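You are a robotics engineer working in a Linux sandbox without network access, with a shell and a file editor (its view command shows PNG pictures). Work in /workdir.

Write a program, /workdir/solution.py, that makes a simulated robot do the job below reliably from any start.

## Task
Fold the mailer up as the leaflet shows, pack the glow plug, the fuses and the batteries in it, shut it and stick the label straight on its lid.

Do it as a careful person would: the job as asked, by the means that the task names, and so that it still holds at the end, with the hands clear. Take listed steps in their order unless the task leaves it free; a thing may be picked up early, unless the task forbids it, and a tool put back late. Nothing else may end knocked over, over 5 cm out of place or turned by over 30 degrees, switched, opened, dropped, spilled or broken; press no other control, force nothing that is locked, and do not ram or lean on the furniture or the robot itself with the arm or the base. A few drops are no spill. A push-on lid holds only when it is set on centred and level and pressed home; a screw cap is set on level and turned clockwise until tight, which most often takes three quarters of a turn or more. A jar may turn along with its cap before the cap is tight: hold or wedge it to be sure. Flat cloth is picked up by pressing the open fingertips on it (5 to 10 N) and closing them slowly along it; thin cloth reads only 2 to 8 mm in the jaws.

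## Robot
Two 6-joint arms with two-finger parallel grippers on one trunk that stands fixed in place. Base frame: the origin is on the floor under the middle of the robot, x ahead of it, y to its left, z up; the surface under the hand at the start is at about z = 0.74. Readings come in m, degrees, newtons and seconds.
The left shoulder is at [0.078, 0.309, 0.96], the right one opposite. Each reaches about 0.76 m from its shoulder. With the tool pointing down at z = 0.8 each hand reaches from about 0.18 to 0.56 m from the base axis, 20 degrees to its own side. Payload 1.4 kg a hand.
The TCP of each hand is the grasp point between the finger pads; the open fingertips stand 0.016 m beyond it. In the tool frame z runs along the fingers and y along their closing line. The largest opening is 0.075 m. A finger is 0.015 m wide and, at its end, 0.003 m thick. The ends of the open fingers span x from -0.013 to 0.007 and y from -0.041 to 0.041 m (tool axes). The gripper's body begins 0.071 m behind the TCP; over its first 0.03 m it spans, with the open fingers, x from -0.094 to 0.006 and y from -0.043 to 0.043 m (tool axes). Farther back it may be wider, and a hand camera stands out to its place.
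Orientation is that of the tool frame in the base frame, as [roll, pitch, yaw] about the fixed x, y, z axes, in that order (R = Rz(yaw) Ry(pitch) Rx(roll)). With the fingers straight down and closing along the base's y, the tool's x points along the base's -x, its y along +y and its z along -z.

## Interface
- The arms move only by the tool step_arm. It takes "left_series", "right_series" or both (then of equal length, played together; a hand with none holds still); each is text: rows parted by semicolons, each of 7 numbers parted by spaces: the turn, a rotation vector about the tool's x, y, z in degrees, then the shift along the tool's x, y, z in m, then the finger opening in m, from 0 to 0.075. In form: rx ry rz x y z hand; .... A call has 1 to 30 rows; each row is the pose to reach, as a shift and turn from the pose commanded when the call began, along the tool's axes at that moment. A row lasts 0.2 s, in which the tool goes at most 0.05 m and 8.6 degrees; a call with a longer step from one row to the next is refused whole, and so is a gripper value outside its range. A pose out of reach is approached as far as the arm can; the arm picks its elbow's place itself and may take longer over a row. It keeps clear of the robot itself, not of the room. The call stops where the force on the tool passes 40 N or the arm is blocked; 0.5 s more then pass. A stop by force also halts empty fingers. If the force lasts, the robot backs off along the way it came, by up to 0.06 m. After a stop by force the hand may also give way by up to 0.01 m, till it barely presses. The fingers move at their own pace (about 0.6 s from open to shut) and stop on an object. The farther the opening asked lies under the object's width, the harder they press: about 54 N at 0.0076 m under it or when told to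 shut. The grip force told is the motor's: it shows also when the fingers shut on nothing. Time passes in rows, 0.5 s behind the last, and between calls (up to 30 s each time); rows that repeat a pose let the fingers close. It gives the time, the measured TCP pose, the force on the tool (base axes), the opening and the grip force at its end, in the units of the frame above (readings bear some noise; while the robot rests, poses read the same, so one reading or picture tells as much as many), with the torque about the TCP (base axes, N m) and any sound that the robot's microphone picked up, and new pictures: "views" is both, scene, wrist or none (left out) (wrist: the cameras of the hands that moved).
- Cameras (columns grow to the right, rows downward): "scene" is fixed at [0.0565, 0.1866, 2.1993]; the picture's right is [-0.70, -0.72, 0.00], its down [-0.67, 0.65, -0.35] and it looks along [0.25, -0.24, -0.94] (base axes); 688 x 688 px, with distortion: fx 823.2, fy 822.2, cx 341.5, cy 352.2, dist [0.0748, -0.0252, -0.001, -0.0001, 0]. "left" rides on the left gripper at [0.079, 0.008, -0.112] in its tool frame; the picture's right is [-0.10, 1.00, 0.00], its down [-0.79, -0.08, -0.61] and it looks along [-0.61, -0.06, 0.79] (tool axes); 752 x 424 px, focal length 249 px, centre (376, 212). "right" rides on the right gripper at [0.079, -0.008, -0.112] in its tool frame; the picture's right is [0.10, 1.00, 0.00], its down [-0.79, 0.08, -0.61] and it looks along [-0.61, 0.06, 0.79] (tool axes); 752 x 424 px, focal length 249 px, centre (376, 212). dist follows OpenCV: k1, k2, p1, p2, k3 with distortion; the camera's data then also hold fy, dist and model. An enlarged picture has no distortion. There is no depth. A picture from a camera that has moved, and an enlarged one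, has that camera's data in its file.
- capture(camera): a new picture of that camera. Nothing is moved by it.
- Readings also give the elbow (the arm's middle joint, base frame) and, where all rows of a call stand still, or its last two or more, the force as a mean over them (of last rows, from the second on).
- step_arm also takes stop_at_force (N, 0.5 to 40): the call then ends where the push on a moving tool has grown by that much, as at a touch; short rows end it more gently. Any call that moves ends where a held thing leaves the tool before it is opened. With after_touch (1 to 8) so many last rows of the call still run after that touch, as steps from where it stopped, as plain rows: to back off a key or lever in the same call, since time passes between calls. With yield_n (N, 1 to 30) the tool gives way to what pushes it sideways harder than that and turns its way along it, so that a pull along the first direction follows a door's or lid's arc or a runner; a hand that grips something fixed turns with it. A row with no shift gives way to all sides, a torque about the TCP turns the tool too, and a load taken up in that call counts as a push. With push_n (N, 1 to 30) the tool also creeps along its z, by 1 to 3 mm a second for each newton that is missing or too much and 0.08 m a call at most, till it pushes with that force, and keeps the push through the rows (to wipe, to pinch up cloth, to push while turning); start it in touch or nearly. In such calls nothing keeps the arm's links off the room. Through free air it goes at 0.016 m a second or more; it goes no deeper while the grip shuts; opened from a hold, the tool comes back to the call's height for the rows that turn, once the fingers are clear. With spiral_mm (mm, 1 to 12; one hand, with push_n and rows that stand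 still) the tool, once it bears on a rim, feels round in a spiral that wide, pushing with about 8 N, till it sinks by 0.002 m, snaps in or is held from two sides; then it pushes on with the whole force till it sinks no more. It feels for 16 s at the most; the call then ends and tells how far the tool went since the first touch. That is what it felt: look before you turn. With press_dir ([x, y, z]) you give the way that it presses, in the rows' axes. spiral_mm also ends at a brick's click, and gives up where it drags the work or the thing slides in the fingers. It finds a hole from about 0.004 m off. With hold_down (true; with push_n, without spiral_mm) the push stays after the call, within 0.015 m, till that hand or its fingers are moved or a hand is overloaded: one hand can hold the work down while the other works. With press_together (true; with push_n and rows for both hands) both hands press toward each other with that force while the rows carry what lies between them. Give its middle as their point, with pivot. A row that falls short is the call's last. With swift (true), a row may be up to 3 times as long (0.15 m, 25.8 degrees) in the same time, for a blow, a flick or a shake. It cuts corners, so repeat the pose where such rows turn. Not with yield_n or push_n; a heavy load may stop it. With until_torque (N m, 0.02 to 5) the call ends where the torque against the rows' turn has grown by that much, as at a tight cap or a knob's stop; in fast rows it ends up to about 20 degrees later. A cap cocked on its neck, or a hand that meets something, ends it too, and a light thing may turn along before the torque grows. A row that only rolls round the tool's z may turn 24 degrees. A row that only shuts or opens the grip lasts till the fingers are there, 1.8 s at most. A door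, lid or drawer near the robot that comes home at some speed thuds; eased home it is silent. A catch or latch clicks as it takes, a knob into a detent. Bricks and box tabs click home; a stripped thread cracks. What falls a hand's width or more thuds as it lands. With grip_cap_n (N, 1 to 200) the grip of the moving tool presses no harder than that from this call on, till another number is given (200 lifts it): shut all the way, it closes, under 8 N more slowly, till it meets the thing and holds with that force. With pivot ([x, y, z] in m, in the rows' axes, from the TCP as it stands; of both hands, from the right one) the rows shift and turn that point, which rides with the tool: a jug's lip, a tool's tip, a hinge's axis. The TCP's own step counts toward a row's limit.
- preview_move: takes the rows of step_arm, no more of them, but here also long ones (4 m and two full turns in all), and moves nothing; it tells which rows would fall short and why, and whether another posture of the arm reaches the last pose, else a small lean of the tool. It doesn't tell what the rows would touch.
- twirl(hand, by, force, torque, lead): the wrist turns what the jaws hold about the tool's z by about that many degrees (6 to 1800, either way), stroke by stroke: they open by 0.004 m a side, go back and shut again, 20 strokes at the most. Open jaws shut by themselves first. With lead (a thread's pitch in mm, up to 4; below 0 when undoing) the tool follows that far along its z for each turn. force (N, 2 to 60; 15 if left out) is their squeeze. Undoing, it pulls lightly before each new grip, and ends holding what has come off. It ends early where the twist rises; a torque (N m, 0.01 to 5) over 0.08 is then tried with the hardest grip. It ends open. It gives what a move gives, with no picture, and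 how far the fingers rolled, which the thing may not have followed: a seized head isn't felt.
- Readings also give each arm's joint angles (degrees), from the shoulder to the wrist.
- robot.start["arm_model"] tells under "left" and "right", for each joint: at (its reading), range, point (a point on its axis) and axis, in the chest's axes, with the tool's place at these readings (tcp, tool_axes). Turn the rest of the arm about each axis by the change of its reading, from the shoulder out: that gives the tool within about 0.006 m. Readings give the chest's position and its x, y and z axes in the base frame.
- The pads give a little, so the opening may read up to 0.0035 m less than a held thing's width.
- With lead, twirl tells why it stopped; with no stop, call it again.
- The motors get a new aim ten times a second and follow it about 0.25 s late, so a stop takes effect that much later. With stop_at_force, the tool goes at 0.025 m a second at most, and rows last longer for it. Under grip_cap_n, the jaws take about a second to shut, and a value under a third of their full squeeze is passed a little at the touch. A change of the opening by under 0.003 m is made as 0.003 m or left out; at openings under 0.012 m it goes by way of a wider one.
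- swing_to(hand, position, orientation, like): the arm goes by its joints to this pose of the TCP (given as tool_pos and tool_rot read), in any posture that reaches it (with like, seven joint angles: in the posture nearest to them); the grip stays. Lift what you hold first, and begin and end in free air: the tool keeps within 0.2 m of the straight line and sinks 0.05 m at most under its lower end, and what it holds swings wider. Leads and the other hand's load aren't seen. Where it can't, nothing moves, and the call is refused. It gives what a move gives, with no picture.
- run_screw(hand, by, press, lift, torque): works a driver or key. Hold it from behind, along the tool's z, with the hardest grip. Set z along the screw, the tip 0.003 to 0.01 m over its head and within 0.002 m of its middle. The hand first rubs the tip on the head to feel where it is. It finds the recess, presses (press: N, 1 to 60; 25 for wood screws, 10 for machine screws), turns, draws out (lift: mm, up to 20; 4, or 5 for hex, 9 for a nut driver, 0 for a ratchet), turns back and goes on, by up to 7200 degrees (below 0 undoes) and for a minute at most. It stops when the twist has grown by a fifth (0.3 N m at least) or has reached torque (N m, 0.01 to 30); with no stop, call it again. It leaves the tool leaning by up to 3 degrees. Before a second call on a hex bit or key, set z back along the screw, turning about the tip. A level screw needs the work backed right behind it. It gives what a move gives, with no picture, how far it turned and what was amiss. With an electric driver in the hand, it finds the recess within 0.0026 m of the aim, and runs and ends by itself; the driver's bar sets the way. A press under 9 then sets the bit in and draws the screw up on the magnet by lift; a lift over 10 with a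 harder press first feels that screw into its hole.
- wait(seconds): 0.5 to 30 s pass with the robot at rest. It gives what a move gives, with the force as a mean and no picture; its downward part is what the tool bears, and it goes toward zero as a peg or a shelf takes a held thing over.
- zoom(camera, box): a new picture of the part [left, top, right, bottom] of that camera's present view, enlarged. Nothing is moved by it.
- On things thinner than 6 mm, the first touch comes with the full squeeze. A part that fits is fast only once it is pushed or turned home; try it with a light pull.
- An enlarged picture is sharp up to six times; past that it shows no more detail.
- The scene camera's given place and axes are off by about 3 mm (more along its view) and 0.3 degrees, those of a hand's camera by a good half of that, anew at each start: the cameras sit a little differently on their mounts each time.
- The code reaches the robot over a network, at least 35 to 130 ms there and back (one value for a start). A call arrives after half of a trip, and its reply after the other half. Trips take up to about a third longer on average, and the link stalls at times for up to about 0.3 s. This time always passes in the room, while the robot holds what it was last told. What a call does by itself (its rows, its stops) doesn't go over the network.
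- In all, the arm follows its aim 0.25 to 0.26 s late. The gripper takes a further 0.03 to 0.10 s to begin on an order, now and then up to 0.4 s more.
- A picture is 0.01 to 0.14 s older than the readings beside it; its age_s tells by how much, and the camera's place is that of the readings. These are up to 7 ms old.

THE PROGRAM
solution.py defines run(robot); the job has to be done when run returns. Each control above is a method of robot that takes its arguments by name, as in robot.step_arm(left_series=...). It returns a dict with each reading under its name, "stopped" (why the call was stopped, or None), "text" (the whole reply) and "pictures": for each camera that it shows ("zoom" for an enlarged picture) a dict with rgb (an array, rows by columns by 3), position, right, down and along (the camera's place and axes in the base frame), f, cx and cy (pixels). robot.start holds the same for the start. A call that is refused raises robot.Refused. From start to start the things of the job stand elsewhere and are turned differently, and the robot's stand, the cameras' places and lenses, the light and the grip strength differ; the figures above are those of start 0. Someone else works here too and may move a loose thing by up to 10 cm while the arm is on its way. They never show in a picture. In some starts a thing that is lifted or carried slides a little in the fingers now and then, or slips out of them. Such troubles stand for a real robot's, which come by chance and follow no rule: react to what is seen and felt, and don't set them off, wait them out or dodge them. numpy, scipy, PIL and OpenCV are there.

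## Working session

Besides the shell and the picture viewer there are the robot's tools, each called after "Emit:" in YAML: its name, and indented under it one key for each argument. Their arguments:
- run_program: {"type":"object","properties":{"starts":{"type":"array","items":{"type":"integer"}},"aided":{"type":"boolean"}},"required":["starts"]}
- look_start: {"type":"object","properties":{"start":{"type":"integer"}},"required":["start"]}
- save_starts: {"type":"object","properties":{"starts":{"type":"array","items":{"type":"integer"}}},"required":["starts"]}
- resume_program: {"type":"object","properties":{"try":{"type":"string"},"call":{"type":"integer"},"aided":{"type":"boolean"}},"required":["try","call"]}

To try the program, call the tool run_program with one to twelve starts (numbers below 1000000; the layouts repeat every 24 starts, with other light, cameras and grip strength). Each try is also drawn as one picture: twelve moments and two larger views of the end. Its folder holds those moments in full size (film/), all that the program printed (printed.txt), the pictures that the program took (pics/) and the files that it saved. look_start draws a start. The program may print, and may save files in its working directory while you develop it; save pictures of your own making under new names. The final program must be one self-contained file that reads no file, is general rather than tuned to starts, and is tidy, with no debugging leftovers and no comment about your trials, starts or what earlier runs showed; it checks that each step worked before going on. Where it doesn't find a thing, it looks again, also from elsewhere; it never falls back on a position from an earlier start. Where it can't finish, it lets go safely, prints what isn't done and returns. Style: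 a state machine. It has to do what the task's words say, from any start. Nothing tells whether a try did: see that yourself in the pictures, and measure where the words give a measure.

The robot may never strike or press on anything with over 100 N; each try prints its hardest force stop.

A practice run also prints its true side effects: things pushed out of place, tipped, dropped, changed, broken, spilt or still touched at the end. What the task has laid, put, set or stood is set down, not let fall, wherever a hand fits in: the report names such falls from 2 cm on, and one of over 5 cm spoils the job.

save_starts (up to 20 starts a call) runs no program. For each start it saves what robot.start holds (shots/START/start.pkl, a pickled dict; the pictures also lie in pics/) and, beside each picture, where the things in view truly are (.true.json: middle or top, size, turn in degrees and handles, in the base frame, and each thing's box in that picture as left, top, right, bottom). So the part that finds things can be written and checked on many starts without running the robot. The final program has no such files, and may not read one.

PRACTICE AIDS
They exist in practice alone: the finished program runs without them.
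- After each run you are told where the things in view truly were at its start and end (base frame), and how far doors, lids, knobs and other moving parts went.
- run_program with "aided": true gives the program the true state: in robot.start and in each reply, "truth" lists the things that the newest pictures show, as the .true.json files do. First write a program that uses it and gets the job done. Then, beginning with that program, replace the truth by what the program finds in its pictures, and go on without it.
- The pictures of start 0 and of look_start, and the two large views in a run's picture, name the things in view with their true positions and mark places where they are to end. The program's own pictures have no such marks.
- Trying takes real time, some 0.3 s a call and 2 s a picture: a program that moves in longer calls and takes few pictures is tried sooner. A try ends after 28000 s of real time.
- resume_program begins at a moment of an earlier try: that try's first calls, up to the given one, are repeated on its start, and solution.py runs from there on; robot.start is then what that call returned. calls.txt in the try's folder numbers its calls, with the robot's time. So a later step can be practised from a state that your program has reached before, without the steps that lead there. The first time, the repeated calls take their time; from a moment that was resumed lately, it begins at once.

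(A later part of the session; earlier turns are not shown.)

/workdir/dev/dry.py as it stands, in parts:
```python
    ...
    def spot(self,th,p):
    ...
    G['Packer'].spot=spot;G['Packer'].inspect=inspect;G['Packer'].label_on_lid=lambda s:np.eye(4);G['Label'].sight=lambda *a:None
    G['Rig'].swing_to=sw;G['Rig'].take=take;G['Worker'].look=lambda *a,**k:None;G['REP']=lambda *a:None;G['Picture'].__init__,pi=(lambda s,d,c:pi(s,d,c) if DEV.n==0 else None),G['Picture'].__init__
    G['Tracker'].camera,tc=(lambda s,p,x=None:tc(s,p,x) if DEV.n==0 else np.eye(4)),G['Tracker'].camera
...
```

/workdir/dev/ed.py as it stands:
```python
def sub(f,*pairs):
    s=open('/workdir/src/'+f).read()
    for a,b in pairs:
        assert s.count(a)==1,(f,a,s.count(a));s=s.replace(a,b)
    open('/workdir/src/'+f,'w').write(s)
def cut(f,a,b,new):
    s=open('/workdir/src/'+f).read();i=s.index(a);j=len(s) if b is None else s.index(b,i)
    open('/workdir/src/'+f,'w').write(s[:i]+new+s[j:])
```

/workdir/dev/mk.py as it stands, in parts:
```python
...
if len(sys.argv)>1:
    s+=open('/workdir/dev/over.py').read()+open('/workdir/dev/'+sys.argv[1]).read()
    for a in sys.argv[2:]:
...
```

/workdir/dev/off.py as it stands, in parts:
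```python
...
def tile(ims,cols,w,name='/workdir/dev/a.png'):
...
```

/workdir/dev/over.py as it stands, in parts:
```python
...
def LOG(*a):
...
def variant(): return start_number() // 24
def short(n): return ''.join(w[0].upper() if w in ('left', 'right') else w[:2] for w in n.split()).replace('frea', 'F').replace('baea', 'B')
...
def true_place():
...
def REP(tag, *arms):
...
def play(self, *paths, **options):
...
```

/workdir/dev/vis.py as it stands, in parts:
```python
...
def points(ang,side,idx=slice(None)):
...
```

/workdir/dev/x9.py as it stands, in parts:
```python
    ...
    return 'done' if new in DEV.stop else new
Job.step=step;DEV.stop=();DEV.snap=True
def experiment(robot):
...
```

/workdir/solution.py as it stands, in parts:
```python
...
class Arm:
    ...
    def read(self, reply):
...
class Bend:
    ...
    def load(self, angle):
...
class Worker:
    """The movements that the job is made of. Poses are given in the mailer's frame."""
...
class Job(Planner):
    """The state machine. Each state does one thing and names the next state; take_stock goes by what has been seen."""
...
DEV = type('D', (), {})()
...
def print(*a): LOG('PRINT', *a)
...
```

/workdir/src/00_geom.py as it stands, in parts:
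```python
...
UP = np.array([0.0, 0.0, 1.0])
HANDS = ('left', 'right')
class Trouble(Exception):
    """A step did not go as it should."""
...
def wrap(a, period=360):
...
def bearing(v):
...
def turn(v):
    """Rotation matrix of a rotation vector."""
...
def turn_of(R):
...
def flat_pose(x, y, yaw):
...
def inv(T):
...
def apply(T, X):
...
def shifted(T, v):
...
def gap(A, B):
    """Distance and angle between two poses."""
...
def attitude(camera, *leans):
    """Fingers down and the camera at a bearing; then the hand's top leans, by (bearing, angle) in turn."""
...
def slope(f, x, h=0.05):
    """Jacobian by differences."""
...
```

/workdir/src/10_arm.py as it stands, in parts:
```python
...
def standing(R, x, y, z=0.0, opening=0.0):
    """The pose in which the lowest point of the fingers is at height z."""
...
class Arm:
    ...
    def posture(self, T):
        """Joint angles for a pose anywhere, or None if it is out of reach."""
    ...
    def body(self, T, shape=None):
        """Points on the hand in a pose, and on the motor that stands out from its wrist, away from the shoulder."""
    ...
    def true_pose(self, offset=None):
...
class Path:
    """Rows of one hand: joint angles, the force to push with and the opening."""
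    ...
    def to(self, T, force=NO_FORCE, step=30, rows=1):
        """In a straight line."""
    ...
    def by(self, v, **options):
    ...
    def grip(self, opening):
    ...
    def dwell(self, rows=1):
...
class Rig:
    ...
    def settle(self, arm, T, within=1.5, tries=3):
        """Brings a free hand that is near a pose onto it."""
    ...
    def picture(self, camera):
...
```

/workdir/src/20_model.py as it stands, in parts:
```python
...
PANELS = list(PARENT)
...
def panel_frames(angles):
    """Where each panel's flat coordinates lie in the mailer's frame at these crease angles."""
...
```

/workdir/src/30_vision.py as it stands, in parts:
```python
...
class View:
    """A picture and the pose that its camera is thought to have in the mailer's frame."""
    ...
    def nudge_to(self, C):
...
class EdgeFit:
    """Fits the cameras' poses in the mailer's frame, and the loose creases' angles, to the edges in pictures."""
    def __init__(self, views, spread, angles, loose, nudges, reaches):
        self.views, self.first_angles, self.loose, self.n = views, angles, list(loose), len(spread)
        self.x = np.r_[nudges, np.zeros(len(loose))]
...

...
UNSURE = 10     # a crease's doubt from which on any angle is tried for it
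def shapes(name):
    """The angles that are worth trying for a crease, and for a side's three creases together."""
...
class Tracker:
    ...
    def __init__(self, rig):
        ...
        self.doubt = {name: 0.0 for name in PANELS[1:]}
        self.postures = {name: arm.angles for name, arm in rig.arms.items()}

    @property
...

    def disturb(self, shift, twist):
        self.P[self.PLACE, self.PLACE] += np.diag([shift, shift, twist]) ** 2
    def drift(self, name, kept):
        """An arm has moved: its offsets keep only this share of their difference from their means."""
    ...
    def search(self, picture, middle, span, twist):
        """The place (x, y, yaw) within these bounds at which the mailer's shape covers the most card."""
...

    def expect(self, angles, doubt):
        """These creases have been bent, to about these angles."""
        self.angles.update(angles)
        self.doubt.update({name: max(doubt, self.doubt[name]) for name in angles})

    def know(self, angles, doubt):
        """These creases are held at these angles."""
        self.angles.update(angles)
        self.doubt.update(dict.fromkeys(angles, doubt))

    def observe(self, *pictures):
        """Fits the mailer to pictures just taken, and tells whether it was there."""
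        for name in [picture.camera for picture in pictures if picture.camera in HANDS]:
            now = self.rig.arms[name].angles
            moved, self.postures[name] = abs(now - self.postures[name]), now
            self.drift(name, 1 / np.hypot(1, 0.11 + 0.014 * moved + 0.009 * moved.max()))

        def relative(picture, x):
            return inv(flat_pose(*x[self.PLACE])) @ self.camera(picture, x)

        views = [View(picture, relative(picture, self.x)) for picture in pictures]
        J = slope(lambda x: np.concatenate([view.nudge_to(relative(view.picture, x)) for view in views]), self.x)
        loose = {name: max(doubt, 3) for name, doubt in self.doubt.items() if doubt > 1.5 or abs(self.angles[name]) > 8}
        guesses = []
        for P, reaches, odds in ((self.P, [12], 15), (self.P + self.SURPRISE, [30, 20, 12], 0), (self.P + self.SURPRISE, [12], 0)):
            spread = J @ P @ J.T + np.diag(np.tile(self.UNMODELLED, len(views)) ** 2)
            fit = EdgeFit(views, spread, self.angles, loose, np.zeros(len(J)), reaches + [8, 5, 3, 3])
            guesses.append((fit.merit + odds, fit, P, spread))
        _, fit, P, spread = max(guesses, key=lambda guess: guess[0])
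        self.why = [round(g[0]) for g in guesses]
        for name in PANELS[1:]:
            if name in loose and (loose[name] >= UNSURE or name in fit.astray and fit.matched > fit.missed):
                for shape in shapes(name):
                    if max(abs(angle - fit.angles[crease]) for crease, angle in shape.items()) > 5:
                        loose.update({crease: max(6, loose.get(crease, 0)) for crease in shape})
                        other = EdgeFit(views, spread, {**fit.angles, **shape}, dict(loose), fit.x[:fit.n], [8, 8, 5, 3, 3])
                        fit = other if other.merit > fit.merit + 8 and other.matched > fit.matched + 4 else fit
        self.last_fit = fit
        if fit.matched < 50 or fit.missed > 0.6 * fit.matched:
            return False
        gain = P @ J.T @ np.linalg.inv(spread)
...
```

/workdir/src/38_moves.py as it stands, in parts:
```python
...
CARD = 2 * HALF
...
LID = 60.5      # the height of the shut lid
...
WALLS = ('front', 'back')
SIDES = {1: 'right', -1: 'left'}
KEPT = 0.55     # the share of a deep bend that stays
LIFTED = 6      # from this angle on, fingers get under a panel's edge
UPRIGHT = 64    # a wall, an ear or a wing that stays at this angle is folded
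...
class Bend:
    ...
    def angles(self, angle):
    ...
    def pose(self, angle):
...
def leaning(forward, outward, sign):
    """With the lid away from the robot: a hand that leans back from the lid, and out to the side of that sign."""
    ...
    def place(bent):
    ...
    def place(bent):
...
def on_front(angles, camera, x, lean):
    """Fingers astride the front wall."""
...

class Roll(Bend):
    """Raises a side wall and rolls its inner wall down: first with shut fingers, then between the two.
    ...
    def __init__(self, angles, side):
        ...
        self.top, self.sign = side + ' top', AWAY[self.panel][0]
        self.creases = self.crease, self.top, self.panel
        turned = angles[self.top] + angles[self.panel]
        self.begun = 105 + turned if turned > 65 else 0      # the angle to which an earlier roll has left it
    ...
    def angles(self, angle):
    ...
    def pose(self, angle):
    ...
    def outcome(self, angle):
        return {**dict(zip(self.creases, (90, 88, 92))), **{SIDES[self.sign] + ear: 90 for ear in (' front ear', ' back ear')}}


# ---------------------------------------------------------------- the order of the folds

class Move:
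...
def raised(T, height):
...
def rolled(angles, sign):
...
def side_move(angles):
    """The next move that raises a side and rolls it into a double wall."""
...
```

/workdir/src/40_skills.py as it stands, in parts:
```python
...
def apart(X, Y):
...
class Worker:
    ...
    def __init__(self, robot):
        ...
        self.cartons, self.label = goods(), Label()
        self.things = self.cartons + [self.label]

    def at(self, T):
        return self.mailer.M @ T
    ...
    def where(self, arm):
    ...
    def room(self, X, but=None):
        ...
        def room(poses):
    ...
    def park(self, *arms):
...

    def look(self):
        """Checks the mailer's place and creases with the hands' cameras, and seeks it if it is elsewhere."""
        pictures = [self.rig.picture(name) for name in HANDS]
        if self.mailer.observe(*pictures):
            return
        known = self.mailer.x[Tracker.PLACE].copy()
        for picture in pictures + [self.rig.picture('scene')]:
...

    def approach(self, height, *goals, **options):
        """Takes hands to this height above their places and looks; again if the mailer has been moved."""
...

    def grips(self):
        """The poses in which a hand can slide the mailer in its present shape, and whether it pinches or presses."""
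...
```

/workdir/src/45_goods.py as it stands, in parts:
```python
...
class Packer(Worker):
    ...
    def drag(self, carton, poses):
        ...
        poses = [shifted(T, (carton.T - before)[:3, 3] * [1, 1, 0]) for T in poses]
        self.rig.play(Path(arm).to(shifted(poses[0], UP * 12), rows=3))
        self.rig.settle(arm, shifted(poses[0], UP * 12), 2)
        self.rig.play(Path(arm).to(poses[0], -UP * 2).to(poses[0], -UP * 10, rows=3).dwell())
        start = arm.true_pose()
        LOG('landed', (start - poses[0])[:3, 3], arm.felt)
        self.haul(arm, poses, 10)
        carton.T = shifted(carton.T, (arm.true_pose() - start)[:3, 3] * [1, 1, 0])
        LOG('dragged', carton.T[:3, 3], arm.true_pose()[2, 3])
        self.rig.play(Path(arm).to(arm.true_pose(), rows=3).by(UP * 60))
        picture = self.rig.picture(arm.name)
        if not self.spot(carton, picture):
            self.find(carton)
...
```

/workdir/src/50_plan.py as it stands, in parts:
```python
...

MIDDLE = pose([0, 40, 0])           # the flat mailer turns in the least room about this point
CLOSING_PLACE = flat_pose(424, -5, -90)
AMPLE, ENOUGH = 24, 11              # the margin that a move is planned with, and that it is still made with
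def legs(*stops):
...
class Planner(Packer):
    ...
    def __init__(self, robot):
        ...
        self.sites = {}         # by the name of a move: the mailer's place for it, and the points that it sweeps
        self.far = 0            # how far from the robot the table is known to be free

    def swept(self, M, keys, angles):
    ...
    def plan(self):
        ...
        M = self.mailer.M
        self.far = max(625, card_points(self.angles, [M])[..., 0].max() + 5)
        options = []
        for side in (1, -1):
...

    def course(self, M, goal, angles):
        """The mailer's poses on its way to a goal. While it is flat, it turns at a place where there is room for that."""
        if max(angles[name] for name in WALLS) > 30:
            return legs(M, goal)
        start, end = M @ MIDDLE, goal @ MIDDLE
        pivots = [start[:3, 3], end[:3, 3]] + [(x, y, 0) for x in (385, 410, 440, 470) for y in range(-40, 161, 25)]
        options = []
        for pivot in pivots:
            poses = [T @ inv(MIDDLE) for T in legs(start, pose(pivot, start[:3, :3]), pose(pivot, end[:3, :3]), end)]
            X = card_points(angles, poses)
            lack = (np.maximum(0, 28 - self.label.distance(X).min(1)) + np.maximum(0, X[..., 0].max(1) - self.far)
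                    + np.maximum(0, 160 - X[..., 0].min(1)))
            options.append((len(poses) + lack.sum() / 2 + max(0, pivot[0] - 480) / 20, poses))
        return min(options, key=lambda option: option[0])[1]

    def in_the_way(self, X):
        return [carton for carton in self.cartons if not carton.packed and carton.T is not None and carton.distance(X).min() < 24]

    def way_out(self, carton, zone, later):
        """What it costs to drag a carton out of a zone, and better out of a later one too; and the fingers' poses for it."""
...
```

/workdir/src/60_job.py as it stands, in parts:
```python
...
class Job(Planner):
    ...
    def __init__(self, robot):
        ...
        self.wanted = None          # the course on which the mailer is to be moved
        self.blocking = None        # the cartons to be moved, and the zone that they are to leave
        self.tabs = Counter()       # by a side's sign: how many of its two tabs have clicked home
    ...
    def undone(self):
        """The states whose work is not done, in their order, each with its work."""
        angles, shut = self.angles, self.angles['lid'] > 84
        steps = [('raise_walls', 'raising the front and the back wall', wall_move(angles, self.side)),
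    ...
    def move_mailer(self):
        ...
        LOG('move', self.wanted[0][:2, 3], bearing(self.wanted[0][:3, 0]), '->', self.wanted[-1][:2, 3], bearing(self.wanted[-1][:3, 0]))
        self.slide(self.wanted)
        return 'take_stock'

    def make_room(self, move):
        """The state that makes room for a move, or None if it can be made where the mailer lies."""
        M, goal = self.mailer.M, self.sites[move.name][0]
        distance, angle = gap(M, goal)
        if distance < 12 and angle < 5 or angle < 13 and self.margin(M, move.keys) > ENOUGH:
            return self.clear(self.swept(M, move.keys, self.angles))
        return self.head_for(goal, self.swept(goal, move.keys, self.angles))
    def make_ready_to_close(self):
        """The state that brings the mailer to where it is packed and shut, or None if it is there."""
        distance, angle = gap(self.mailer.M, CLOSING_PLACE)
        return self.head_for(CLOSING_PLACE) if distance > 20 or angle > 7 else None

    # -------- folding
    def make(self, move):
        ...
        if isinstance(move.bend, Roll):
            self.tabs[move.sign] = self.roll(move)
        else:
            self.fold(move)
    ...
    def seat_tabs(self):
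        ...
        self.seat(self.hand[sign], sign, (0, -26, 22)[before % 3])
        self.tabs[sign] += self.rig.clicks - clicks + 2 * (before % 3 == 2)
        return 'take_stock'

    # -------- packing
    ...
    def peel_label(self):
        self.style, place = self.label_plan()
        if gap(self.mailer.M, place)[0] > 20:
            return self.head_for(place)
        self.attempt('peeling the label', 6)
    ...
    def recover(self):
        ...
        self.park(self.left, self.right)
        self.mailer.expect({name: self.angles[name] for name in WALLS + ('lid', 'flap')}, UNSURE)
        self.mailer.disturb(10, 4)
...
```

```bash
cd /workdir; cp -r src /tmp/src_053; cat > /tmp/e1.py <<'EOF'
import sys; sys.path.insert(0,'/workdir/dev')
from ed import *
cut('30_vision.py','    def expect(self, angles, doubt):',None,'''    def expect(self, angles, doubt):
        """These creases have been bent, to about these angles."""
        for name in set(angles) - self.fixed:
            self.angles[name], self.doubt[name] = angles[name], max(doubt, self.doubt[name])

    def know(self, angles, doubt):
        """These creases are held at these angles; without any doubt, for good."""
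        self.angles.update(angles)
        self.doubt.update(dict.fromkeys(angles, doubt))
        self.fixed.update(angles if doubt == 0 else ())

    def fit(self, pictures):
        """The best fit of the mailer to pictures, near where it is thought to be, and the filter's state after it."""
        def relative(picture, x):
            return inv(flat_pose(*x[self.PLACE])) @ self.camera(picture, x)

        views = [View(picture, relative(picture, self.x)) for picture in pictures]
        J = slope(lambda x: np.concatenate([view.nudge_to(relative(view.picture, x)) for view in views]), self.x)
        loose = {name: max(doubt, 3) for name, doubt in self.doubt.items()
                 if name not in self.fixed and (doubt > 1.5 or abs(self.angles[name]) > 8)}
        guesses = []
        for P, reaches, odds in ((self.P, [12], 15), (self.P + self.SURPRISE, [30, 20, 12], 0), (self.P + self.SURPRISE, [12], 0)):
            spread = J @ P @ J.T + np.diag(np.tile(self.UNMODELLED, len(views)) ** 2)
            fit = EdgeFit(views, spread, self.angles, loose, np.zeros(len(J)), reaches + [8, 5, 3, 3])
            guesses.append((fit.merit + odds, fit, P, spread))
        _, fit, P, spread = max(guesses, key=lambda guess: guess[0])
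        for name in PANELS[1:]:
            if name in loose and (loose[name] >= UNSURE or name in fit.astray and fit.matched > fit.missed):
                for shape in shapes(name):
                    if max(abs(angle - fit.angles[crease]) for crease, angle in shape.items()) > 5:
                        loose.update({crease: max(6, loose.get(crease, 0)) for crease in shape})
                        other = EdgeFit(views, spread, {**fit.angles, **shape}, dict(loose), fit.x[:fit.n], [8, 8, 5, 3, 3])
                        fit = other if other.merit > fit.merit + 8 and other.matched > fit.matched + 4 else fit
        gain = P @ J.T @ np.linalg.inv(spread)
        return fit, self.x + gain @ fit.x[:fit.n], P - gain @ (spread - fit.covariance[:fit.n, :fit.n]) @ gain.T

    def observe(self, *pictures):
        """Fits the mailer to pictures just taken, seeks it if it is not where it was, and tells whether it was found."""
        for name in [picture.camera for picture in pictures if picture.camera in HANDS]:
            now = self.rig.arms[name].angles
            moved, self.postures[name] = abs(now - self.postures[name]), now
            self.drift(name, 1 / np.hypot(1, 0.11 + 0.014 * moved + 0.009 * moved.max()))
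        known = self.x.copy(), self.P.copy()
        fit, x, P = self.fit(pictures)
        for camera in ('scene',) + HANDS:
            if fit.missed > 0.25 * fit.matched:
                self.place(*self.search(self.rig.picture(camera), known[0][self.PLACE], 120, 90), 8, 3)
                other = self.fit(pictures)
                fit, x, P = other if other[0].merit > fit.merit + 30 else (fit, x, P)
        self.last_fit = fit
        if fit.matched < 50 or fit.missed > 0.45 * fit.matched:
            self.x, self.P = known
            return False
        self.x, self.P = x, P
        self.angles.update(fit.angles)
        for (name, doubt), variance in zip(fit.loose.items(), fit.covariance.diagonal()[fit.n:]):
            self.doubt[name] = min(doubt, 3 * variance ** 0.5 + 0.2 * doubt)
        for name, arm in self.rig.arms.items():
            change = self.x[self.OFFSETS[name]] - arm.offset
            arm.offset, arm.aim = arm.offset + change, arm.aim + change
        return True
''')
sub('30_vision.py',('views, angles, list(loose), len(spread)','views, angles, loose, len(spread)'),
 ("        self.postures = {name: arm.angles for name, arm in rig.arms.items()}\n","        self.fixed = set()      # the creases that are locked\n        self.postures = {name: arm.angles for name, arm in rig.arms.items()}\n"))
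cut('40_skills.py','    def look(self):','    def approach(','''    def look(self):
        """Checks the mailer's place and creases with the hands' cameras."""
        if not self.mailer.observe(*map(self.rig.picture, HANDS)):
            raise Trouble('the mailer is not to be seen')

''')
cut('40_skills.py','    def grips(self):',None,'''    def best_grip(self, grips, course, suits=lambda arm, T: True):
        """The hand and the grip, in the mailer's frame, that follow the most poses of a course; and these poses."""
        def follows(arm, T):
            return (T[0, 3] > self.near and abs(wrap(bearing(T[:3, 0]) - bearing(arm.points[0] - T[:3, 3]))) < 120 and suits(arm, T)
                    and all(arm.posture(step) is not None for step in (T, raised(T, 90))) and self.room(arm.body(T)) > 12)

        best = None, None, 1
        for G in grips:
            for arm in sorted(self.hand.values(), key=lambda arm: np.linalg.norm(self.at(G)[:3, 3] - arm.points[0])):
                if best[2] < len(course) and follows(arm, course[best[2]] @ G):
                    count = next((n for n, M in enumerate(course) if not follows(arm, M @ G)), len(course))
                    best = (arm, G, count) if count > best[2] else best
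        if best[0] is None:
            raise Trouble('the mailer is out of reach')
        LOG('grip', best[0].name, best[1][:3, 3], round(bearing(best[1][:3, 0])), best[2], len(course))
        return best[0], best[1], course[:best[2]]

    def land(self, arm, T, force):
        """Sets shut fingers down, with care, in a pose of the base frame, and presses."""
        self.rig.play(Path(arm).grip(0).to(shifted(T, UP * 12), rows=3))
        self.rig.settle(arm, shifted(T, UP * 12), 2)
        self.rig.play(Path(arm).to(T, -UP * 2).to(T, -UP * force, rows=3).dwell())
        LOG('landed', (arm.true_pose() - T)[:3, 3], arm.felt)

    def haul(self, arm, track, down=0.0, ahead=0.0):
        """A hand follows a track, pressing down and ahead with these forces, and makes up for its lag in the end."""
        path = Path(arm)
        for A, B in zip(track, track[1:]):
            step = B[:3, 3] - A[:3, 3]
            path.to(B, ahead * step / max(np.linalg.norm(step), 8) - UP * down, 16)
        self.rig.play(path.dwell())
        for _ in range(2):
            lag = (track[-1] - arm.true_pose())[:3, 3] * [1, 1, 0]
            REP('hauling lag %s' % lag, arm)
            if np.linalg.norm(lag) < 5:
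                break
            self.rig.play(Path(arm).by(lag, force=arm.force, rows=2).dwell())

    def lift_off(self, *arms):
        """Hands that have slid something relax where they are, and rise."""
        self.rig.play(*[Path(arm).to(arm.true_pose(), rows=3).by(UP * 80) for arm in arms])

    def slide(self, course):
        """Slides the mailer along a course of poses as far as one grip reaches: by its front wall, or else with a fingertip."""
        pinching = has_handle(self.angles)
        arm, G, course = self.best_grip(sliding_grips(self.angles), course)
        self.park(self.other(arm))
        self.approach(90, (arm, G))
        if max(gap(course[0], self.mailer.M)) > 20:
            return
        if pinching:
            self.pinch(arm, G, force=20)
        else:
            self.land(arm, self.at(G), 10)
        held = shifted(G, (self.where(arm) - G)[:3, 3] * [1, 1, 0])
        start = arm.true_pose()
        self.haul(arm, [M @ held for M in course], *() if pinching else (10, 5))
        self.mailer.follow(held[:3, 3], arm.true_pose()[:3, 3], pinching * turn_of((arm.true_pose() @ inv(start))[:3, :3])[2])
        LOG('hauled', self.mailer.x[24:27], true_place())
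        if pinching:
            self.unpinch(arm)
        else:
            self.lift_off(arm)
        self.look()

    def swivel(self, course):
        """Turns the flat mailer along a course of poses: one hand pins its middle, and the other pushes an edge round."""
        pivot = self.at(MIDDLE)[:3, 3]
        way = np.sign(turn_of((course[1] @ inv(course[0]))[:3, :3])[2])
        pins = {}
        for arm in self.hand.values():
            home = bearing(arm.points[0] - pivot)
            poses = [standing(attitude(home, (home, lean)), *pivot[:2], CARD) for lean in (27, 36, 45)]
            pins[arm] = next((T for T in poses if arm.posture(raised(T, 90)) is not None), None)

        def suits(arm, T):
            holder = self.other(arm)
            return (pins[holder] is not None and arm.side * (T[1, 3] - pivot[1]) > 50
                    and apart(arm.body(T), holder.body(pins[holder])) > 35)

        run_up = MIDDLE @ flat_pose(0, 0, -5 * way) @ inv(MIDDLE)
        arm, G, course = self.best_grip(edge_grips(self.angles, way), [course[0] @ run_up] + course, suits)
        holder, pin = self.other(arm), inv(self.mailer.M) @ pins[self.other(arm)]
        self.approach(90, (arm, run_up @ G), (holder, pin))
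        if max(gap(course[1], self.mailer.M)) > 20:
            return
        self.hold(holder, pin, 6)
        self.land(arm, self.at(run_up @ G), 4)
        start = self.at(G)[:3, 3] - holder.true_pose()[:3, 3]
        self.haul(arm, [self.at(inv(course[1]) @ M @ G) for M in course], 4, 4.5)
        end = (arm.true_pose() - holder.true_pose())[:3, 3]
        self.mailer.follow(pin[:3, 3], holder.true_pose()[:3, 3], wrap(bearing(end) - bearing(start)))
        LOG('swivelled', self.mailer.x[24:27], true_place())
        self.lift_off(arm, holder)
        self.look()
''')
sub('30_vision.py',('    def disturb(self, shift, twist):','''    def follow(self, spot, place, twist):
        """A spot of the mailer has been taken to this place, and the mailer turned by this much."""
        yaw = self.x[self.PLACE][2] + twist
        self.place(*(place - turn(UP * yaw) @ spot)[:2], yaw)

    def disturb(self, shift, twist):'''))
sub('40_skills.py',("        self.things = self.cartons + [self.label]\n","        self.things = self.cartons + [self.label]\n        self.near, self.far = 330, 625      # from where to where ahead of the robot the table is known to be free\n"))
sub('38_moves.py',('''# ---------------------------------------------------------------- the order of the folds
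''','''def has_handle(angles):
    """Whether the mailer can be taken by its front wall."""
    return angles['front'] > 45 > angles['lid']


def fingertips(places, leans):
    """Shut fingers at these places, in all attitudes with these leans."""
    return [standing(attitude(camera, (camera, lean)), *place) for place in places for lean in leans for camera in range(0, 360, 30)]


def sliding_grips(angles):
    """The poses in which a hand can slide the mailer in its present shape."""
    if has_handle(angles):
        return [on_front(angles, camera, 18, 15) for camera in (0, 180)]
    if angles['lid'] > 45:
        return fingertips([(0, 0, LID)], (15, 30))
    if angles['back'] > 30:
        return [standing(leaning(lean, 0, 1), 0, -2, CARD) for lean in (32, 42)]
    return fingertips([(x, y, CARD) for x, y in ((0, 35), (0, 85), (0, 165), (-140, 0), (140, 0))], (15, 30, 42))


def edge_grips(angles, way):
    """Fingertips on the table, at the edges of flat panels by which they push the mailer round to the left (way 1) or the right."""
    side, other, frames = SIDES[way], SIDES[-way], panel_frames(angles)
    spots = {side + ' inner': (185, -59), other + ' inner': (-185, 59), side + ' wing': (137.5, 184), 'flap': (84, 242),
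             other + ' front ear': (-148.5, -86)}
    return fingertips([(way * x, y, 0) for panel, (x, y) in spots.items() if apply(frames[panel], (way * x, y, 0))[2] < 5], (12, 27, 42))


# ---------------------------------------------------------------- the order of the folds
'''),("LIFTED = 6 ","MIDDLE = pose([0, 40, 0])       # the flat mailer turns in the least room about this point\nLIFTED = 6 "))
sub('45_goods.py',('''        self.rig.play(Path(arm).to(shifted(poses[0], UP * 12), rows=3))
        self.rig.settle(arm, shifted(poses[0], UP * 12), 2)
        self.rig.play(Path(arm).to(poses[0], -UP * 2).to(poses[0], -UP * 10, rows=3).dwell())
        start = arm.true_pose()
        LOG('landed', (start - poses[0])[:3, 3], arm.felt)
        self.haul(arm, poses, 10)
''','''        self.land(arm, poses[0], 10)
        start = arm.true_pose()
        self.haul(arm, poses, 10, 5)
'''),("        self.rig.play(Path(arm).to(arm.true_pose(), rows=3).by(UP * 60))\n        picture = self.rig.picture(arm.name)\n        if not self.spot(carton, picture):","        self.lift_off(arm)\n        if not self.spot(carton, self.rig.picture(arm.name)):"))
sub('50_plan.py',("MIDDLE = pose([0, 40, 0])           # the flat mailer turns in the least room about this point\n",""),
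 ("        self.far = 0            # how far from the robot the table is known to be free\n",""),
 ("        self.far = max(625, card_points(self.angles, [M])[..., 0].max() + 5)\n","        ahead = card_points(self.angles, [M])[..., 0]\n        self.near, self.far = min(self.near, ahead.min() + 25), max(self.far, ahead.max() + 5)\n"))
cut('50_plan.py','    def course(self, M, goal, angles):','    def in_the_way(','''    def course(self, M, goal, angles):
        """The mailer's poses on its way to a goal. Without a handle it slides or turns, and turns only where there is room."""
        if has_handle(angles):
            return legs(M, goal)
        start, end = M @ MIDDLE, goal @ MIDDLE
        if gap(M, goal)[1] < 4:
            return legs(M, shifted(M, (goal - M)[:3, 3]))
        pivots = [T[:3, 3] for T in (start, end) if 380 < T[0, 3] < 475 and -60 < T[1, 3] < 170]
        options = []
        for pivot in pivots + [(x, y, 0) for x in (390, 415, 440, 465) for y in range(-40, 161, 25)]:
            poses = [T @ inv(MIDDLE) for T in legs(start, pose(pivot, start[:3, :3]), pose(pivot, end[:3, :3]), end)]
            X = card_points(angles, poses)
            lack = (np.maximum(0, 28 - self.label.distance(X).min(1)) + np.maximum(0, X[..., 0].max(1) - self.far)
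                    + np.maximum(0, 160 - X[..., 0].min(1)))
            slides = sum(np.linalg.norm(T[:3, 3] - pivot) > 1 for T in (start, end))
            options.append((len(poses) + 12 * slides + lack.sum() / 2, poses))
        return min(options, key=lambda option: option[0])[1]

''')
sub('60_job.py',('''        self.slide(self.wanted)
''','''        course = self.wanted
        self.corrections = self.corrections + 1 if len(course) < 4 else 0
        turns = [gap(A, B)[1] > 0.1 and not has_handle(self.angles) for A, B in zip(course, course[1:])]
        leg = course[:(turns + [not turns[0]]).index(not turns[0]) + 1]
        (self.swivel if turns[0] else self.slide)(leg)
'''),
('''        M, goal = self.mailer.M, self.sites[move.name][0]
        distance, angle = gap(M, goal)
        if distance < 12 and angle < 5 or angle < 13 and self.margin(M, move.keys) > ENOUGH:
''','''        M, goal = self.mailer.M, self.sites[move.name][0]
        if self.lies_at(goal, 12, 5) or self.lies_at(goal, np.inf, 13) and self.margin(M, move.keys) > ENOUGH:
'''),
('''        distance, angle = gap(self.mailer.M, CLOSING_PLACE)
        return self.head_for(CLOSING_PLACE) if distance > 20 or angle > 7 else None
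''','''        return None if self.lies_at(CLOSING_PLACE, 20, 7) else self.head_for(CLOSING_PLACE)
'''),
('''    def make_room(self, move):''','''    def lies_at(self, goal, distance, angle):
        """Whether the mailer lies within these bounds of a goal. They widen with each small correction that falls short."""
        return (gap(self.mailer.M, goal) < np.array([distance, angle]) * (1 + self.corrections / 4)).all()

    def make_room(self, move):'''),
("        self.blocking = None        #","        self.corrections = 0        # how many short moves of the mailer have been made in a row\n        self.blocking = None        #"),
("angles['lid'] > 84","angles['lid'] > 80"),
("self.tabs[move.sign] = self.roll(move)\n","self.count_tabs(move.sign, self.roll(move))\n"),
("        self.tabs[sign] += self.rig.clicks - clicks + 2 * (before % 3 == 2)\n        return 'take_stock'\n","""        self.count_tabs(sign, self.rig.clicks - clicks + 2 * (before % 3 == 2))
        return 'take_stock'

    def count_tabs(self, sign, clicks):
        \"\"\"Two tabs in their slots lock a side, and two locked sides the walls between them.\"\"\"
        self.tabs[sign] += clicks
        if self.tabs[sign] >= 2 and rolled(self.angles, sign):
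            self.mailer.know(double_wall(sign), 0)
        if min(self.tabs[1], self.tabs[-1]) >= 2 and not side_move(self.angles):
            self.mailer.know(dict.fromkeys(WALLS, 90), 0)
"""),
("self.mailer.expect({name: self.angles[name] for name in WALLS + ('lid', 'flap')}, UNSURE)","self.mailer.expect({name: self.angles[name] for name in WALLS + ('lid', 'flap') if self.angles[name] > 8}, UNSURE)"),
("        if gap(self.mailer.M, place)[0] > 20:\n","        if not self.lies_at(place, 20, 5):\n"))
sub('38_moves.py',("""        return {**dict(zip(self.creases, (90, 88, 92))), **{SIDES[self.sign] + ear: 90 for ear in (' front ear', ' back ear')}}
""","""        return double_wall(self.sign)
"""),("        self.creases = self.crease, self.top, self.panel\n",""),
('class Roll(Bend):','''def double_wall(sign):
    """The angles of a side that is rolled in."""
    return {SIDES[sign] + part: angle for part, angle in ((' outer', 90), (' top', 88), (' inner', 92), (' front ear', 90), (' back ear', 90))}


class Roll(Bend):'''))
EOF
python3 /tmp/e1.py && python3 dev/mk.py x9.py && cat dev/dryall.sh dev/drysum.sh && time python3 dev/dry.py 3 && grep -e ' -- ' -e grip -e move -e TRACE -e TROUBLE -e PRINT -e '!' /tmp/dry/start3/log.txt | cut -c1-160 | head -50
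```

```text
#!/bin/bash
cd /workdir; export OMP_NUM_THREADS=1 OPENBLAS_NUM_THREADS=1
L=${@:-$(seq 0 23)}
echo $L | tr ' ' '\n' | xargs -P2 -n1 python3 dev/dry.py
#!/bin/bash
for n in ${@:-$(seq 0 23)}; do f=/tmp/dry/start$n/log.txt
echo "L$n t=$(tail -1 $f | cut -c1-6) drags=$(grep -c ' drag ' $f) moves=$(grep -c ' move \[' $f) hands=$(grep '!hands' $f | awk '{print $3}' | sort -n | head -3 | tr '\n' ,) shelf=$(grep '!shelf' $f | awk '{print $3}' | sort -n | head -2| tr '\n' ,) $(grep -e TROUBLE -e TRACE -e Stopped $f | cut -c1-200 | sort -k2 -u | head -3)"
done
  0.0 -- lay_plan | @462,120,-92 c0
  0.0 move [462.4 120.5] -92.1 -> [405. 120.] -180.0
  0.0 grip left [ 0.  35.   4.4] 150 6 6
 12.6 -- move_mailer | @365,81,-92 c6
 12.6 move [365.   81.5] -92.1 -> [405. 120.] -180.0
 12.6 grip right [185.   59.    1.2] 0 6 17
 26.8 -- move_mailer | @369,97,-116 c13
 26.8 move [368.9  97.2] -115.5 -> [405. 120.] 180.0
 26.8 grip left [-185.   -59.     2.7] -60 13 13
 42.2 -- move_mailer | @405,120,180 c20
 55.8 -- raise_walls | fl=17 @405,120,180 c27
 69.8 -- raise_walls | fr=15 @405,120,180 c34
 89.2 -- raise_walls | ba=72 @405,120,180 c44
 98.4    !hands 23 row 3/4
 99.8    !hands 15 row 2/3
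101.0    !hands 12 row 1/2
102.0    !hands 18 row 0/8
106.4 -- raise_walls | fr=78 @405,120,180 c55
106.4 move [405.1 120. ] 180.0 -> [400. 140.] -90.0
106.4 grip left [ 18.  -62.9  32.2] 3 14 16
120.6 -- move_mailer | @401,137,-102 c61
139.8 -- fold_ears | RB=82 @401,137,-102 c72
139.8 move [400.7 137.3] -102.0 -> [400. 140.] -90.0
139.8 grip right [ 18.  -62.9  32.2] 3 3 3
153.2 -- move_mailer | @400,140,-90 c78
172.0 -- fold_ears | RF=82 @400,140,-90 c89
191.0 -- fold_ears | LB=82 @400,140,-90 c100
208.8 -- fold_ears | LF=82 @400,140,-90 c111
222.6 -- roll_sides | Rto=14 @400,140,-90 c118
235.6 -- roll_sides | Rou=34 @400,140,-90 c126
245.6    !card 1 row 20 r:right front ear 21
261.6 -- roll_sides | fr=88 ba=88 RF=90 RB=90 Rou=90 Rto=88 Rin=92 @400,140,-90 c137
278.2 -- roll_sides | Lto=14 @400,140,-90 c144
285.4    !card 0 row 8 l:left wing 9
291.4 -- roll_sides | Lou=34 @400,140,-90 c152
315.0 -- roll_sides | LF=90 LB=90 Lou=90 Lto=88 Lin=92 @400,140,-90 c164
315.0 move [400. 140.] -90.0 -> [424.  -5.] -90.0
315.0 grip right [ 18.  -56.6  32.8] 0 8 8
331.6 -- move_mailer | @424,-5,-90 c170
345.4 gripped glow plug 22.0 [ 0.   0.  -4.3]
345.4 -- pack > pack | @424,-5,-90 c178
358.4 -- set_carton_in > check_packing | @424,-5,-90 c184
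365.6 -- check_packing > check_packing | @424,-5,-90 c188
366.4 -- check_packing | @424,-5,-90 c189
376.2 gripped fuses 40.0 [-0.  -0.  -0.1]
376.2 -- pack > pack | @424,-5,-90 c194
388.8 -- set_carton_in > check_packing | @424,-5,-90 c200
392.8 -- check_packing | @424,-5,-90 c201
405.6 gripped batteries 36.0 [-0.   0.  -0.1]
405.6 -- pack > pack | @424,-5,-90 c207
real	0m32.021s
user	0m31.954s
sys	0m0.164s
```

```bash
cd /workdir; python3 - <<'EOF'
import sys; sys.path.insert(0,'/workdir/dev')
from ed import *
sub('30_vision.py',('views, angles, loose, len(spread)','views, angles, dict(loose), len(spread)'),('{**fit.angles, **shape}, dict(loose), fit.x','{**fit.angles, **shape}, loose, fit.x'))
EOF
sed "s/DEV.stop=()/DEV.stop=('fold_ears',)/" dev/x9.py > dev/x10.py; python3 dev/mk.py x10.py; time dev/dryall.sh; dev/drysum.sh; for n in $(seq 0 23); do echo "L$n $(grep ' grip ' /tmp/dry/start$n/log.txt | awk '{printf "%s%s/%s ", substr($3,1,1), $(NF-1), $NF}')"; done
```

```text
L0 t=117.8  drags=2 moves=2 hands= shelf= 
L1 t=292.6  drags=1 moves=20 hands= shelf= 283.6 PRINT Stopped: moving the mailer: it does not succeed
L2 t=119.4  drags=2 moves=2 hands= shelf= 
L3 t=106.4  drags=0 moves=3 hands=12,15,18, shelf= 
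L4 t=  0.0  drags=0 moves=0 hands= shelf=   0.0 TRACE [('run', 2551), ('experiment', 2567), ('run', 2116), ('step', 2555), ('step', 2125), ('survey', 2167), ('observe', 2482), ('observe', 786), ('search', 723), ('is_card', 520)] AttributeErro
L5 t=  0.0  drags=0 moves=0 hands= shelf=   0.0 TRACE [('run', 2551), ('experiment', 2567), ('run', 2116), ('step', 2555), ('step', 2125), ('survey', 2166), ('observe', 2482), ('observe', 786), ('search', 723), ('is_card', 520)] AttributeErro
L6 t=147.0  drags=2 moves=4 hands=15,18,22, shelf= 
L7 t=107.6  drags=1 moves=2 hands=20,24, shelf= 
L8 t=106.4  drags=1 moves=2 hands=22, shelf= 
L9 t=131.4  drags=2 moves=3 hands= shelf= 
L10 t=117.6  drags=2 moves=2 hands=18,19,24, shelf= 
L11 t=102.4  drags=1 moves=2 hands=7,14,14, shelf= 
L12 t=  0.0  drags=0 moves=0 hands= shelf=   0.0 TRACE [('run', 2551), ('experiment', 2567), ('run', 2116), ('step', 2555), ('step', 2125), ('survey', 2166), ('observe', 2482), ('observe', 786), ('search', 723), ('is_card', 520)] AttributeErro
L13 t=133.2  drags=1 moves=4 hands=24, shelf= 
L14 t=113.4  drags=1 moves=2 hands= shelf= 
L15 t=106.4  drags=1 moves=2 hands= shelf= 
L16 t=104.8  drags=0 moves=3 hands= shelf= 
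L17 t=113.0  drags=1 moves=3 hands= shelf= 
L18 t=123.6  drags=2 moves=2 hands= shelf= 
L19 t= 91.2  drags=0 moves=2 hands= shelf= 
L20 t= 90.2  drags=2 moves=0 hands= shelf= 
L21 t=116.6  drags=1 moves=3 hands= shelf= 
L22 t=141.8  drags=4 moves=2 hands= shelf= 
L23 t=  0.0  drags=0 moves=0 hands= shelf=   0.0 TRACE [('run', 2551), ('experiment', 2567), ('run', 2116), ('step', 2555), ('step', 2125), ('survey', 2166), ('observe', 2482), ('observe', 786), ('search', 723), ('is_card', 520)] AttributeErro
L0 r9/9 l12/12 
L1 l7/7 l9/11 l2/4 l2/4 l2/4 l2/4 l2/4 l2/4 l2/4 l2/4 l2/4 l2/4 l2/4 l2/4 l2/4 l2/4 l2/4 l2/4 l2/4 l2/4 
L2 r4/4 r6/6 
L3 l6/6 r6/17 l13/13 
L4 
L5 
L6 r15/16 l3/3 l5/5 r3/3 
L7 l6/6 l16/18 
L8 l7/7 r12/12 
L9 l6/6 l18/26 r10/10 
L10 l7/7 r8/10 
L11 l5/5 l8/8 
L12 
L13 r4/4 l13/19 r8/8 r3/3 
L14 l3/3 r13/13 
L15 l5/5 l13/15 
L16 r6/8 l4/4 l5/5 
L17 r6/8 l4/4 l4/4 
L18 l4/4 l15/17 
L19 r4/4 l12/12 
L20 
L21 r6/8 l4/4 l6/6 
L22 l16/16 r3/3 
L23 
real	1m44.147s
user	3m20.217s
sys	0m2.959s
```

```bash
cd /workdir; sed -i 's/DEV.n==0/DEV.t==0/g' dev/dry.py; head -22 /tmp/dry/start1/log.txt | cut -c1-150; cat > dev/t31.py <<'EOF'
import sys,os,pickle,numpy as np,time
os.makedirs('/tmp/dry/start0',exist_ok=True);os.chdir('/tmp/dry/start0')
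G={};exec(compile(open('/workdir/solution.py').read(),'solution.py','exec'),G);globals().update(G)
class R:
    start=pickle.load(open('/workdir/shots/0/start.pkl','rb'))
w=Job(R());DEV.worker=w;G['LOG']=lambda *a:None
class Done(Exception):pass
bg=Worker.best_grip
def b(self,*a):
    r=bg(self,*a);raise Done(r[0].name[0]+'%2d'%(len(r[2])-2))
Worker.best_grip=b
for px,py in eval(sys.argv[1]):
  for way in (1,-1):
    o=[];t=time.time()
    for yaw in range(-180,180,15):
        M=flat_pose(px,py,yaw)@inv(MIDDLE);w.mailer.place(*M[:2,3],yaw)
        course=[flat_pose(px,py,yaw+way*a)@inv(MIDDLE) for a in range(0,91,6)]
        try: w.swivel(course)
        except Done as d: o.append(str(d))
        except Trouble: o.append(' --')
    print(px,py,'%2d'%way,' '.join(o),'%.1fs'%((time.time()-t)/24))
EOF
sed -i 's/^globals().update(G)$//' dev/t31.py; sed -i "s/globals().update(G)/globals().update({k:v for k,v in G.items() if k!='print'})/" dev/t31.py; (python3 dev/t31.py "[(390,-40),(390,60),(390,160)]" & python3 dev/t31.py "[(465,-40),(465,60),(465,160),(430,60)]" > /tmp/o2; wait; cat /tmp/o2)
```

```text
  0.0   see1 s ok 543/16 d-0,1,0
  0.0   see2 lr ok 653/31 d-5,3,0
  0.0 site [405.  40.] 0.0 ['bending the flap to 42 degrees']
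  0.0 site [405. 140.] 0.0 ['bending the front to 40 degrees', 'bending the back to 131 degrees', 'bending the front to 142 degrees']
  0.0 site [420. 120.] -90.0 ['bending the right back ear to 150 degrees', 'bending the right front ear to 150 degrees', 'bending the left back ear to
  0.0 site [400. 200.] -90.0 ['bending the right outer to 17 degrees', 'bending the right outer to 70 degrees', 'bending the right outer to 250 degree
  0.0 -- lay_plan | @551,124,53 c0
  0.0 drag batteries [298. 352.] [310. 522.] [212]
  7.0 landed [0.1 0.1 0. ] [ 0.2 -0.5  0.8]
 11.0 dragged [309.9 522.1   8. ] 17.6
 12.8 -- move_carton | @551,124,53 c7
 12.8 move [550.7 124.2] 53.2 -> [405.  40.] 0.0
 12.8 grip left [ 0.  35.   4.4] 0 7 7
 23.2 landed [0.2 0.  0.1] [ 0.2 -0.5  0.8]
 26.4 hauled [437.2  56.   53.2] 
 28.2 -- move_mailer | @437,56,53 c13
 28.2 move [437.2  56. ] 53.2 -> [405.2  40. ] 0.0
 28.2 grip left [185.   59.    2.7] 90 9 11
 37.8 landed [0.1 0.  0. ] [ 0.2 -0.5  0.8]
 41.8 swivelled [413.4  40.9  11.8] 
 43.8 -- move_mailer | @413,41,12 c20
 53.6 touch flap [0.1 0.1 0. ] F [ 0.1 -0.5  0.8]
390 -40  1 l11 r14 l14 r12 l 9 r 7 l 4 r 2 r12 l13 l11 l12 l10 l 7 l 5 r13 l12 l 9 r13 r10 r 8 r 5 r 3 l13 0.3s
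390 -40 -1 r10 r12 r11 r13 l12 l 2 r 4 l 7 r 9 l12 r14 l14 r11 r13 l 3 l 5 l 8 l10 l13 r 9 r12 l13 r 5 r 7 0.3s
390 60  1 l11 r14 l14 r12 l 9 r 7 l 4 r 2 r12 l13 l11 l12 l10 l 7 l 5 r13 l12 l 9 r13 r10 r 8 r 5 r 3 l13 0.3s
390 60 -1 r10 r12 r11 r13 l12 l 2 r 4 l 7 r 9 l12 r13 l14 r11 r13 l 3 l 5 l 8 l10 l13 r 9 r12 l13 r 5 r 7 0.3s
390 160  1 l11 r13 l14 r12 l 9 r 7 l 4 r 2 r12 l13 l11 l12 l10 l 7 l 5 r12 l12 l 9 r13 r10 r 8 r 5 r 3 l13 0.3s
390 160 -1 r10 r12 r11 l 9 l12 l 2 r 4 l 7 r 9 l12 r13 l14 r11 r13 l 3 l 5 l 8 l10 l13 r 9 r12 l13 r 5 r 7 0.3s
465 -40  1 r15 r15 r14 l15 l13 l11 r15 r14 r12 r 9 l15 l15 l14 r15 r15 r12 l15 r15 r13 r10 r 8 r 5 r 3 l15 0.4s
465 -40 -1 r14 r15 r15 r15 l11 l14 l15 r11 r13 r15 r15 l15 l15 r15 l 3 l 5 l 8 l10 l13 l15 r15 l12 l14 l15 0.5s
465 60  1 r15 r15 l15 l15 l13 l11 r14 r13 r11 l15 l15 l15 l14 r15 r14 r11 l15 r15 r13 r10 r 8 r 5 r 3 l15 0.4s
465 60 -1 r14 r15 r15 l 9 l12 l14 l15 r11 r13 r15 l14 l15 l15 r 7 l 3 l 5 l 8 l10 l13 l15 r15 l13 l15 l15 0.5s
465 160  1 l15 r14 l15 l15 l13 l11 r13 r11 r 8 l15 l15 l15 l14 r14 r12 r 9 l15 l13 l11 l 8 l 6 l 3 l 1 l15 0.4s
465 160 -1 r13 r12 l 7 l 9 l12 l14 l15 r11 r13 l12 l14 l15 l15 l 0 l 3 l 5 l 8 l10 l13 l15 l15 l13 l15 l15 0.5s
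430 60  1 l13 r14 l15 l13 l11 l 8 l 6 r14 r12 l15 l13 l14 l12 l 9 r15 r13 l14 r15 r13 r10 r 8 r 5 r 3 l15 0.4s
430 60 -1 r12 r14 r13 r15 l12 l14 r 6 r 8 r11 r13 r15 l14 r13 r15 l 3 l 5 l 8 l10 l13 l15 r14 l13 l15 r 9 0.4s
```

```bash
cd /workdir; python3 - <<'EOF'
import sys; sys.path.insert(0,'/workdir/dev')
from ed import *
sub('38_moves.py',('''

# ---------------------------------------------------------------- the order of the folds
''','''

def face_grips(angles):
    """Fingertips on flat panels far from the middle, by which they drag the mailer round."""
    spots, frames = {'flap': (0, 248)}, panel_frames(angles)
    for sign, side in SIDES.items():
        spots.update({side + ' inner': (sign * 186, 0), side + ' wing': (sign * 106, 178), side + ' front ear': (sign * 116, -84)})
    return fingertips([(*spot, CARD) for panel, spot in spots.items() if apply(frames[panel], (*spot, 0))[2] < 5], (12, 27, 42))


# ---------------------------------------------------------------- the order of the folds
'''))
sub('40_skills.py',('''        arm, G, course = self.best_grip(edge_grips(self.angles, way), [course[0] @ run_up] + course, suits)
''','''        face = variant() % 2 == 0
        run_up = np.eye(4) if face else run_up
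        arm, G, course = self.best_grip(face_grips(self.angles) if face else edge_grips(self.angles, way), [course[0] @ run_up] + course, suits)
'''),("self.land(arm, self.at(run_up @ G), 4)","self.land(arm, self.at(run_up @ G), 12 if face else 4)"),
("for M in course], 4, 4.5)","for M in course], *(12, 7.5) if face else (4, 4.5))"),("self.hold(holder, pin, 6)","self.hold(holder, pin, 5 if face else 6)"))
EOF
cat > dev/x10.py <<'EOF'
exec(open('/workdir/dev/x9.py').read()) if 0 else None
EOF
sed "s/DEV.stop=()/DEV.stop=()/" dev/x9.py > dev/x10.py; cat >> dev/x10.py <<'EOF'
def _stop(self,move): raise GiveUp('test over')
Job.fold=_stop
EOF
python3 dev/mk.py x10.py; dev/dryall.sh 51 61 55 49 58 27; dev/drysum.sh 51 61 55 49 58 27
```

```text
L51 t= 44.2  drags=0 moves=2 hands= shelf=  35.4 PRINT Stopped: test over
L61 t= 50.6  drags=1 moves=2 hands=23,23, shelf=  40.8 PRINT Stopped: test over
L55 t= 49.4  drags=1 moves=2 hands= shelf=  39.6 PRINT Stopped: test over
L49 t= 52.4  drags=1 moves=2 hands= shelf=  43.6 PRINT Stopped: test over
L58 t= 47.8  drags=1 moves=2 hands= shelf=  39.2 PRINT Stopped: test over
L27 t= 50.8  drags=0 moves=3 hands= shelf=  42.2 PRINT Stopped: test over
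```

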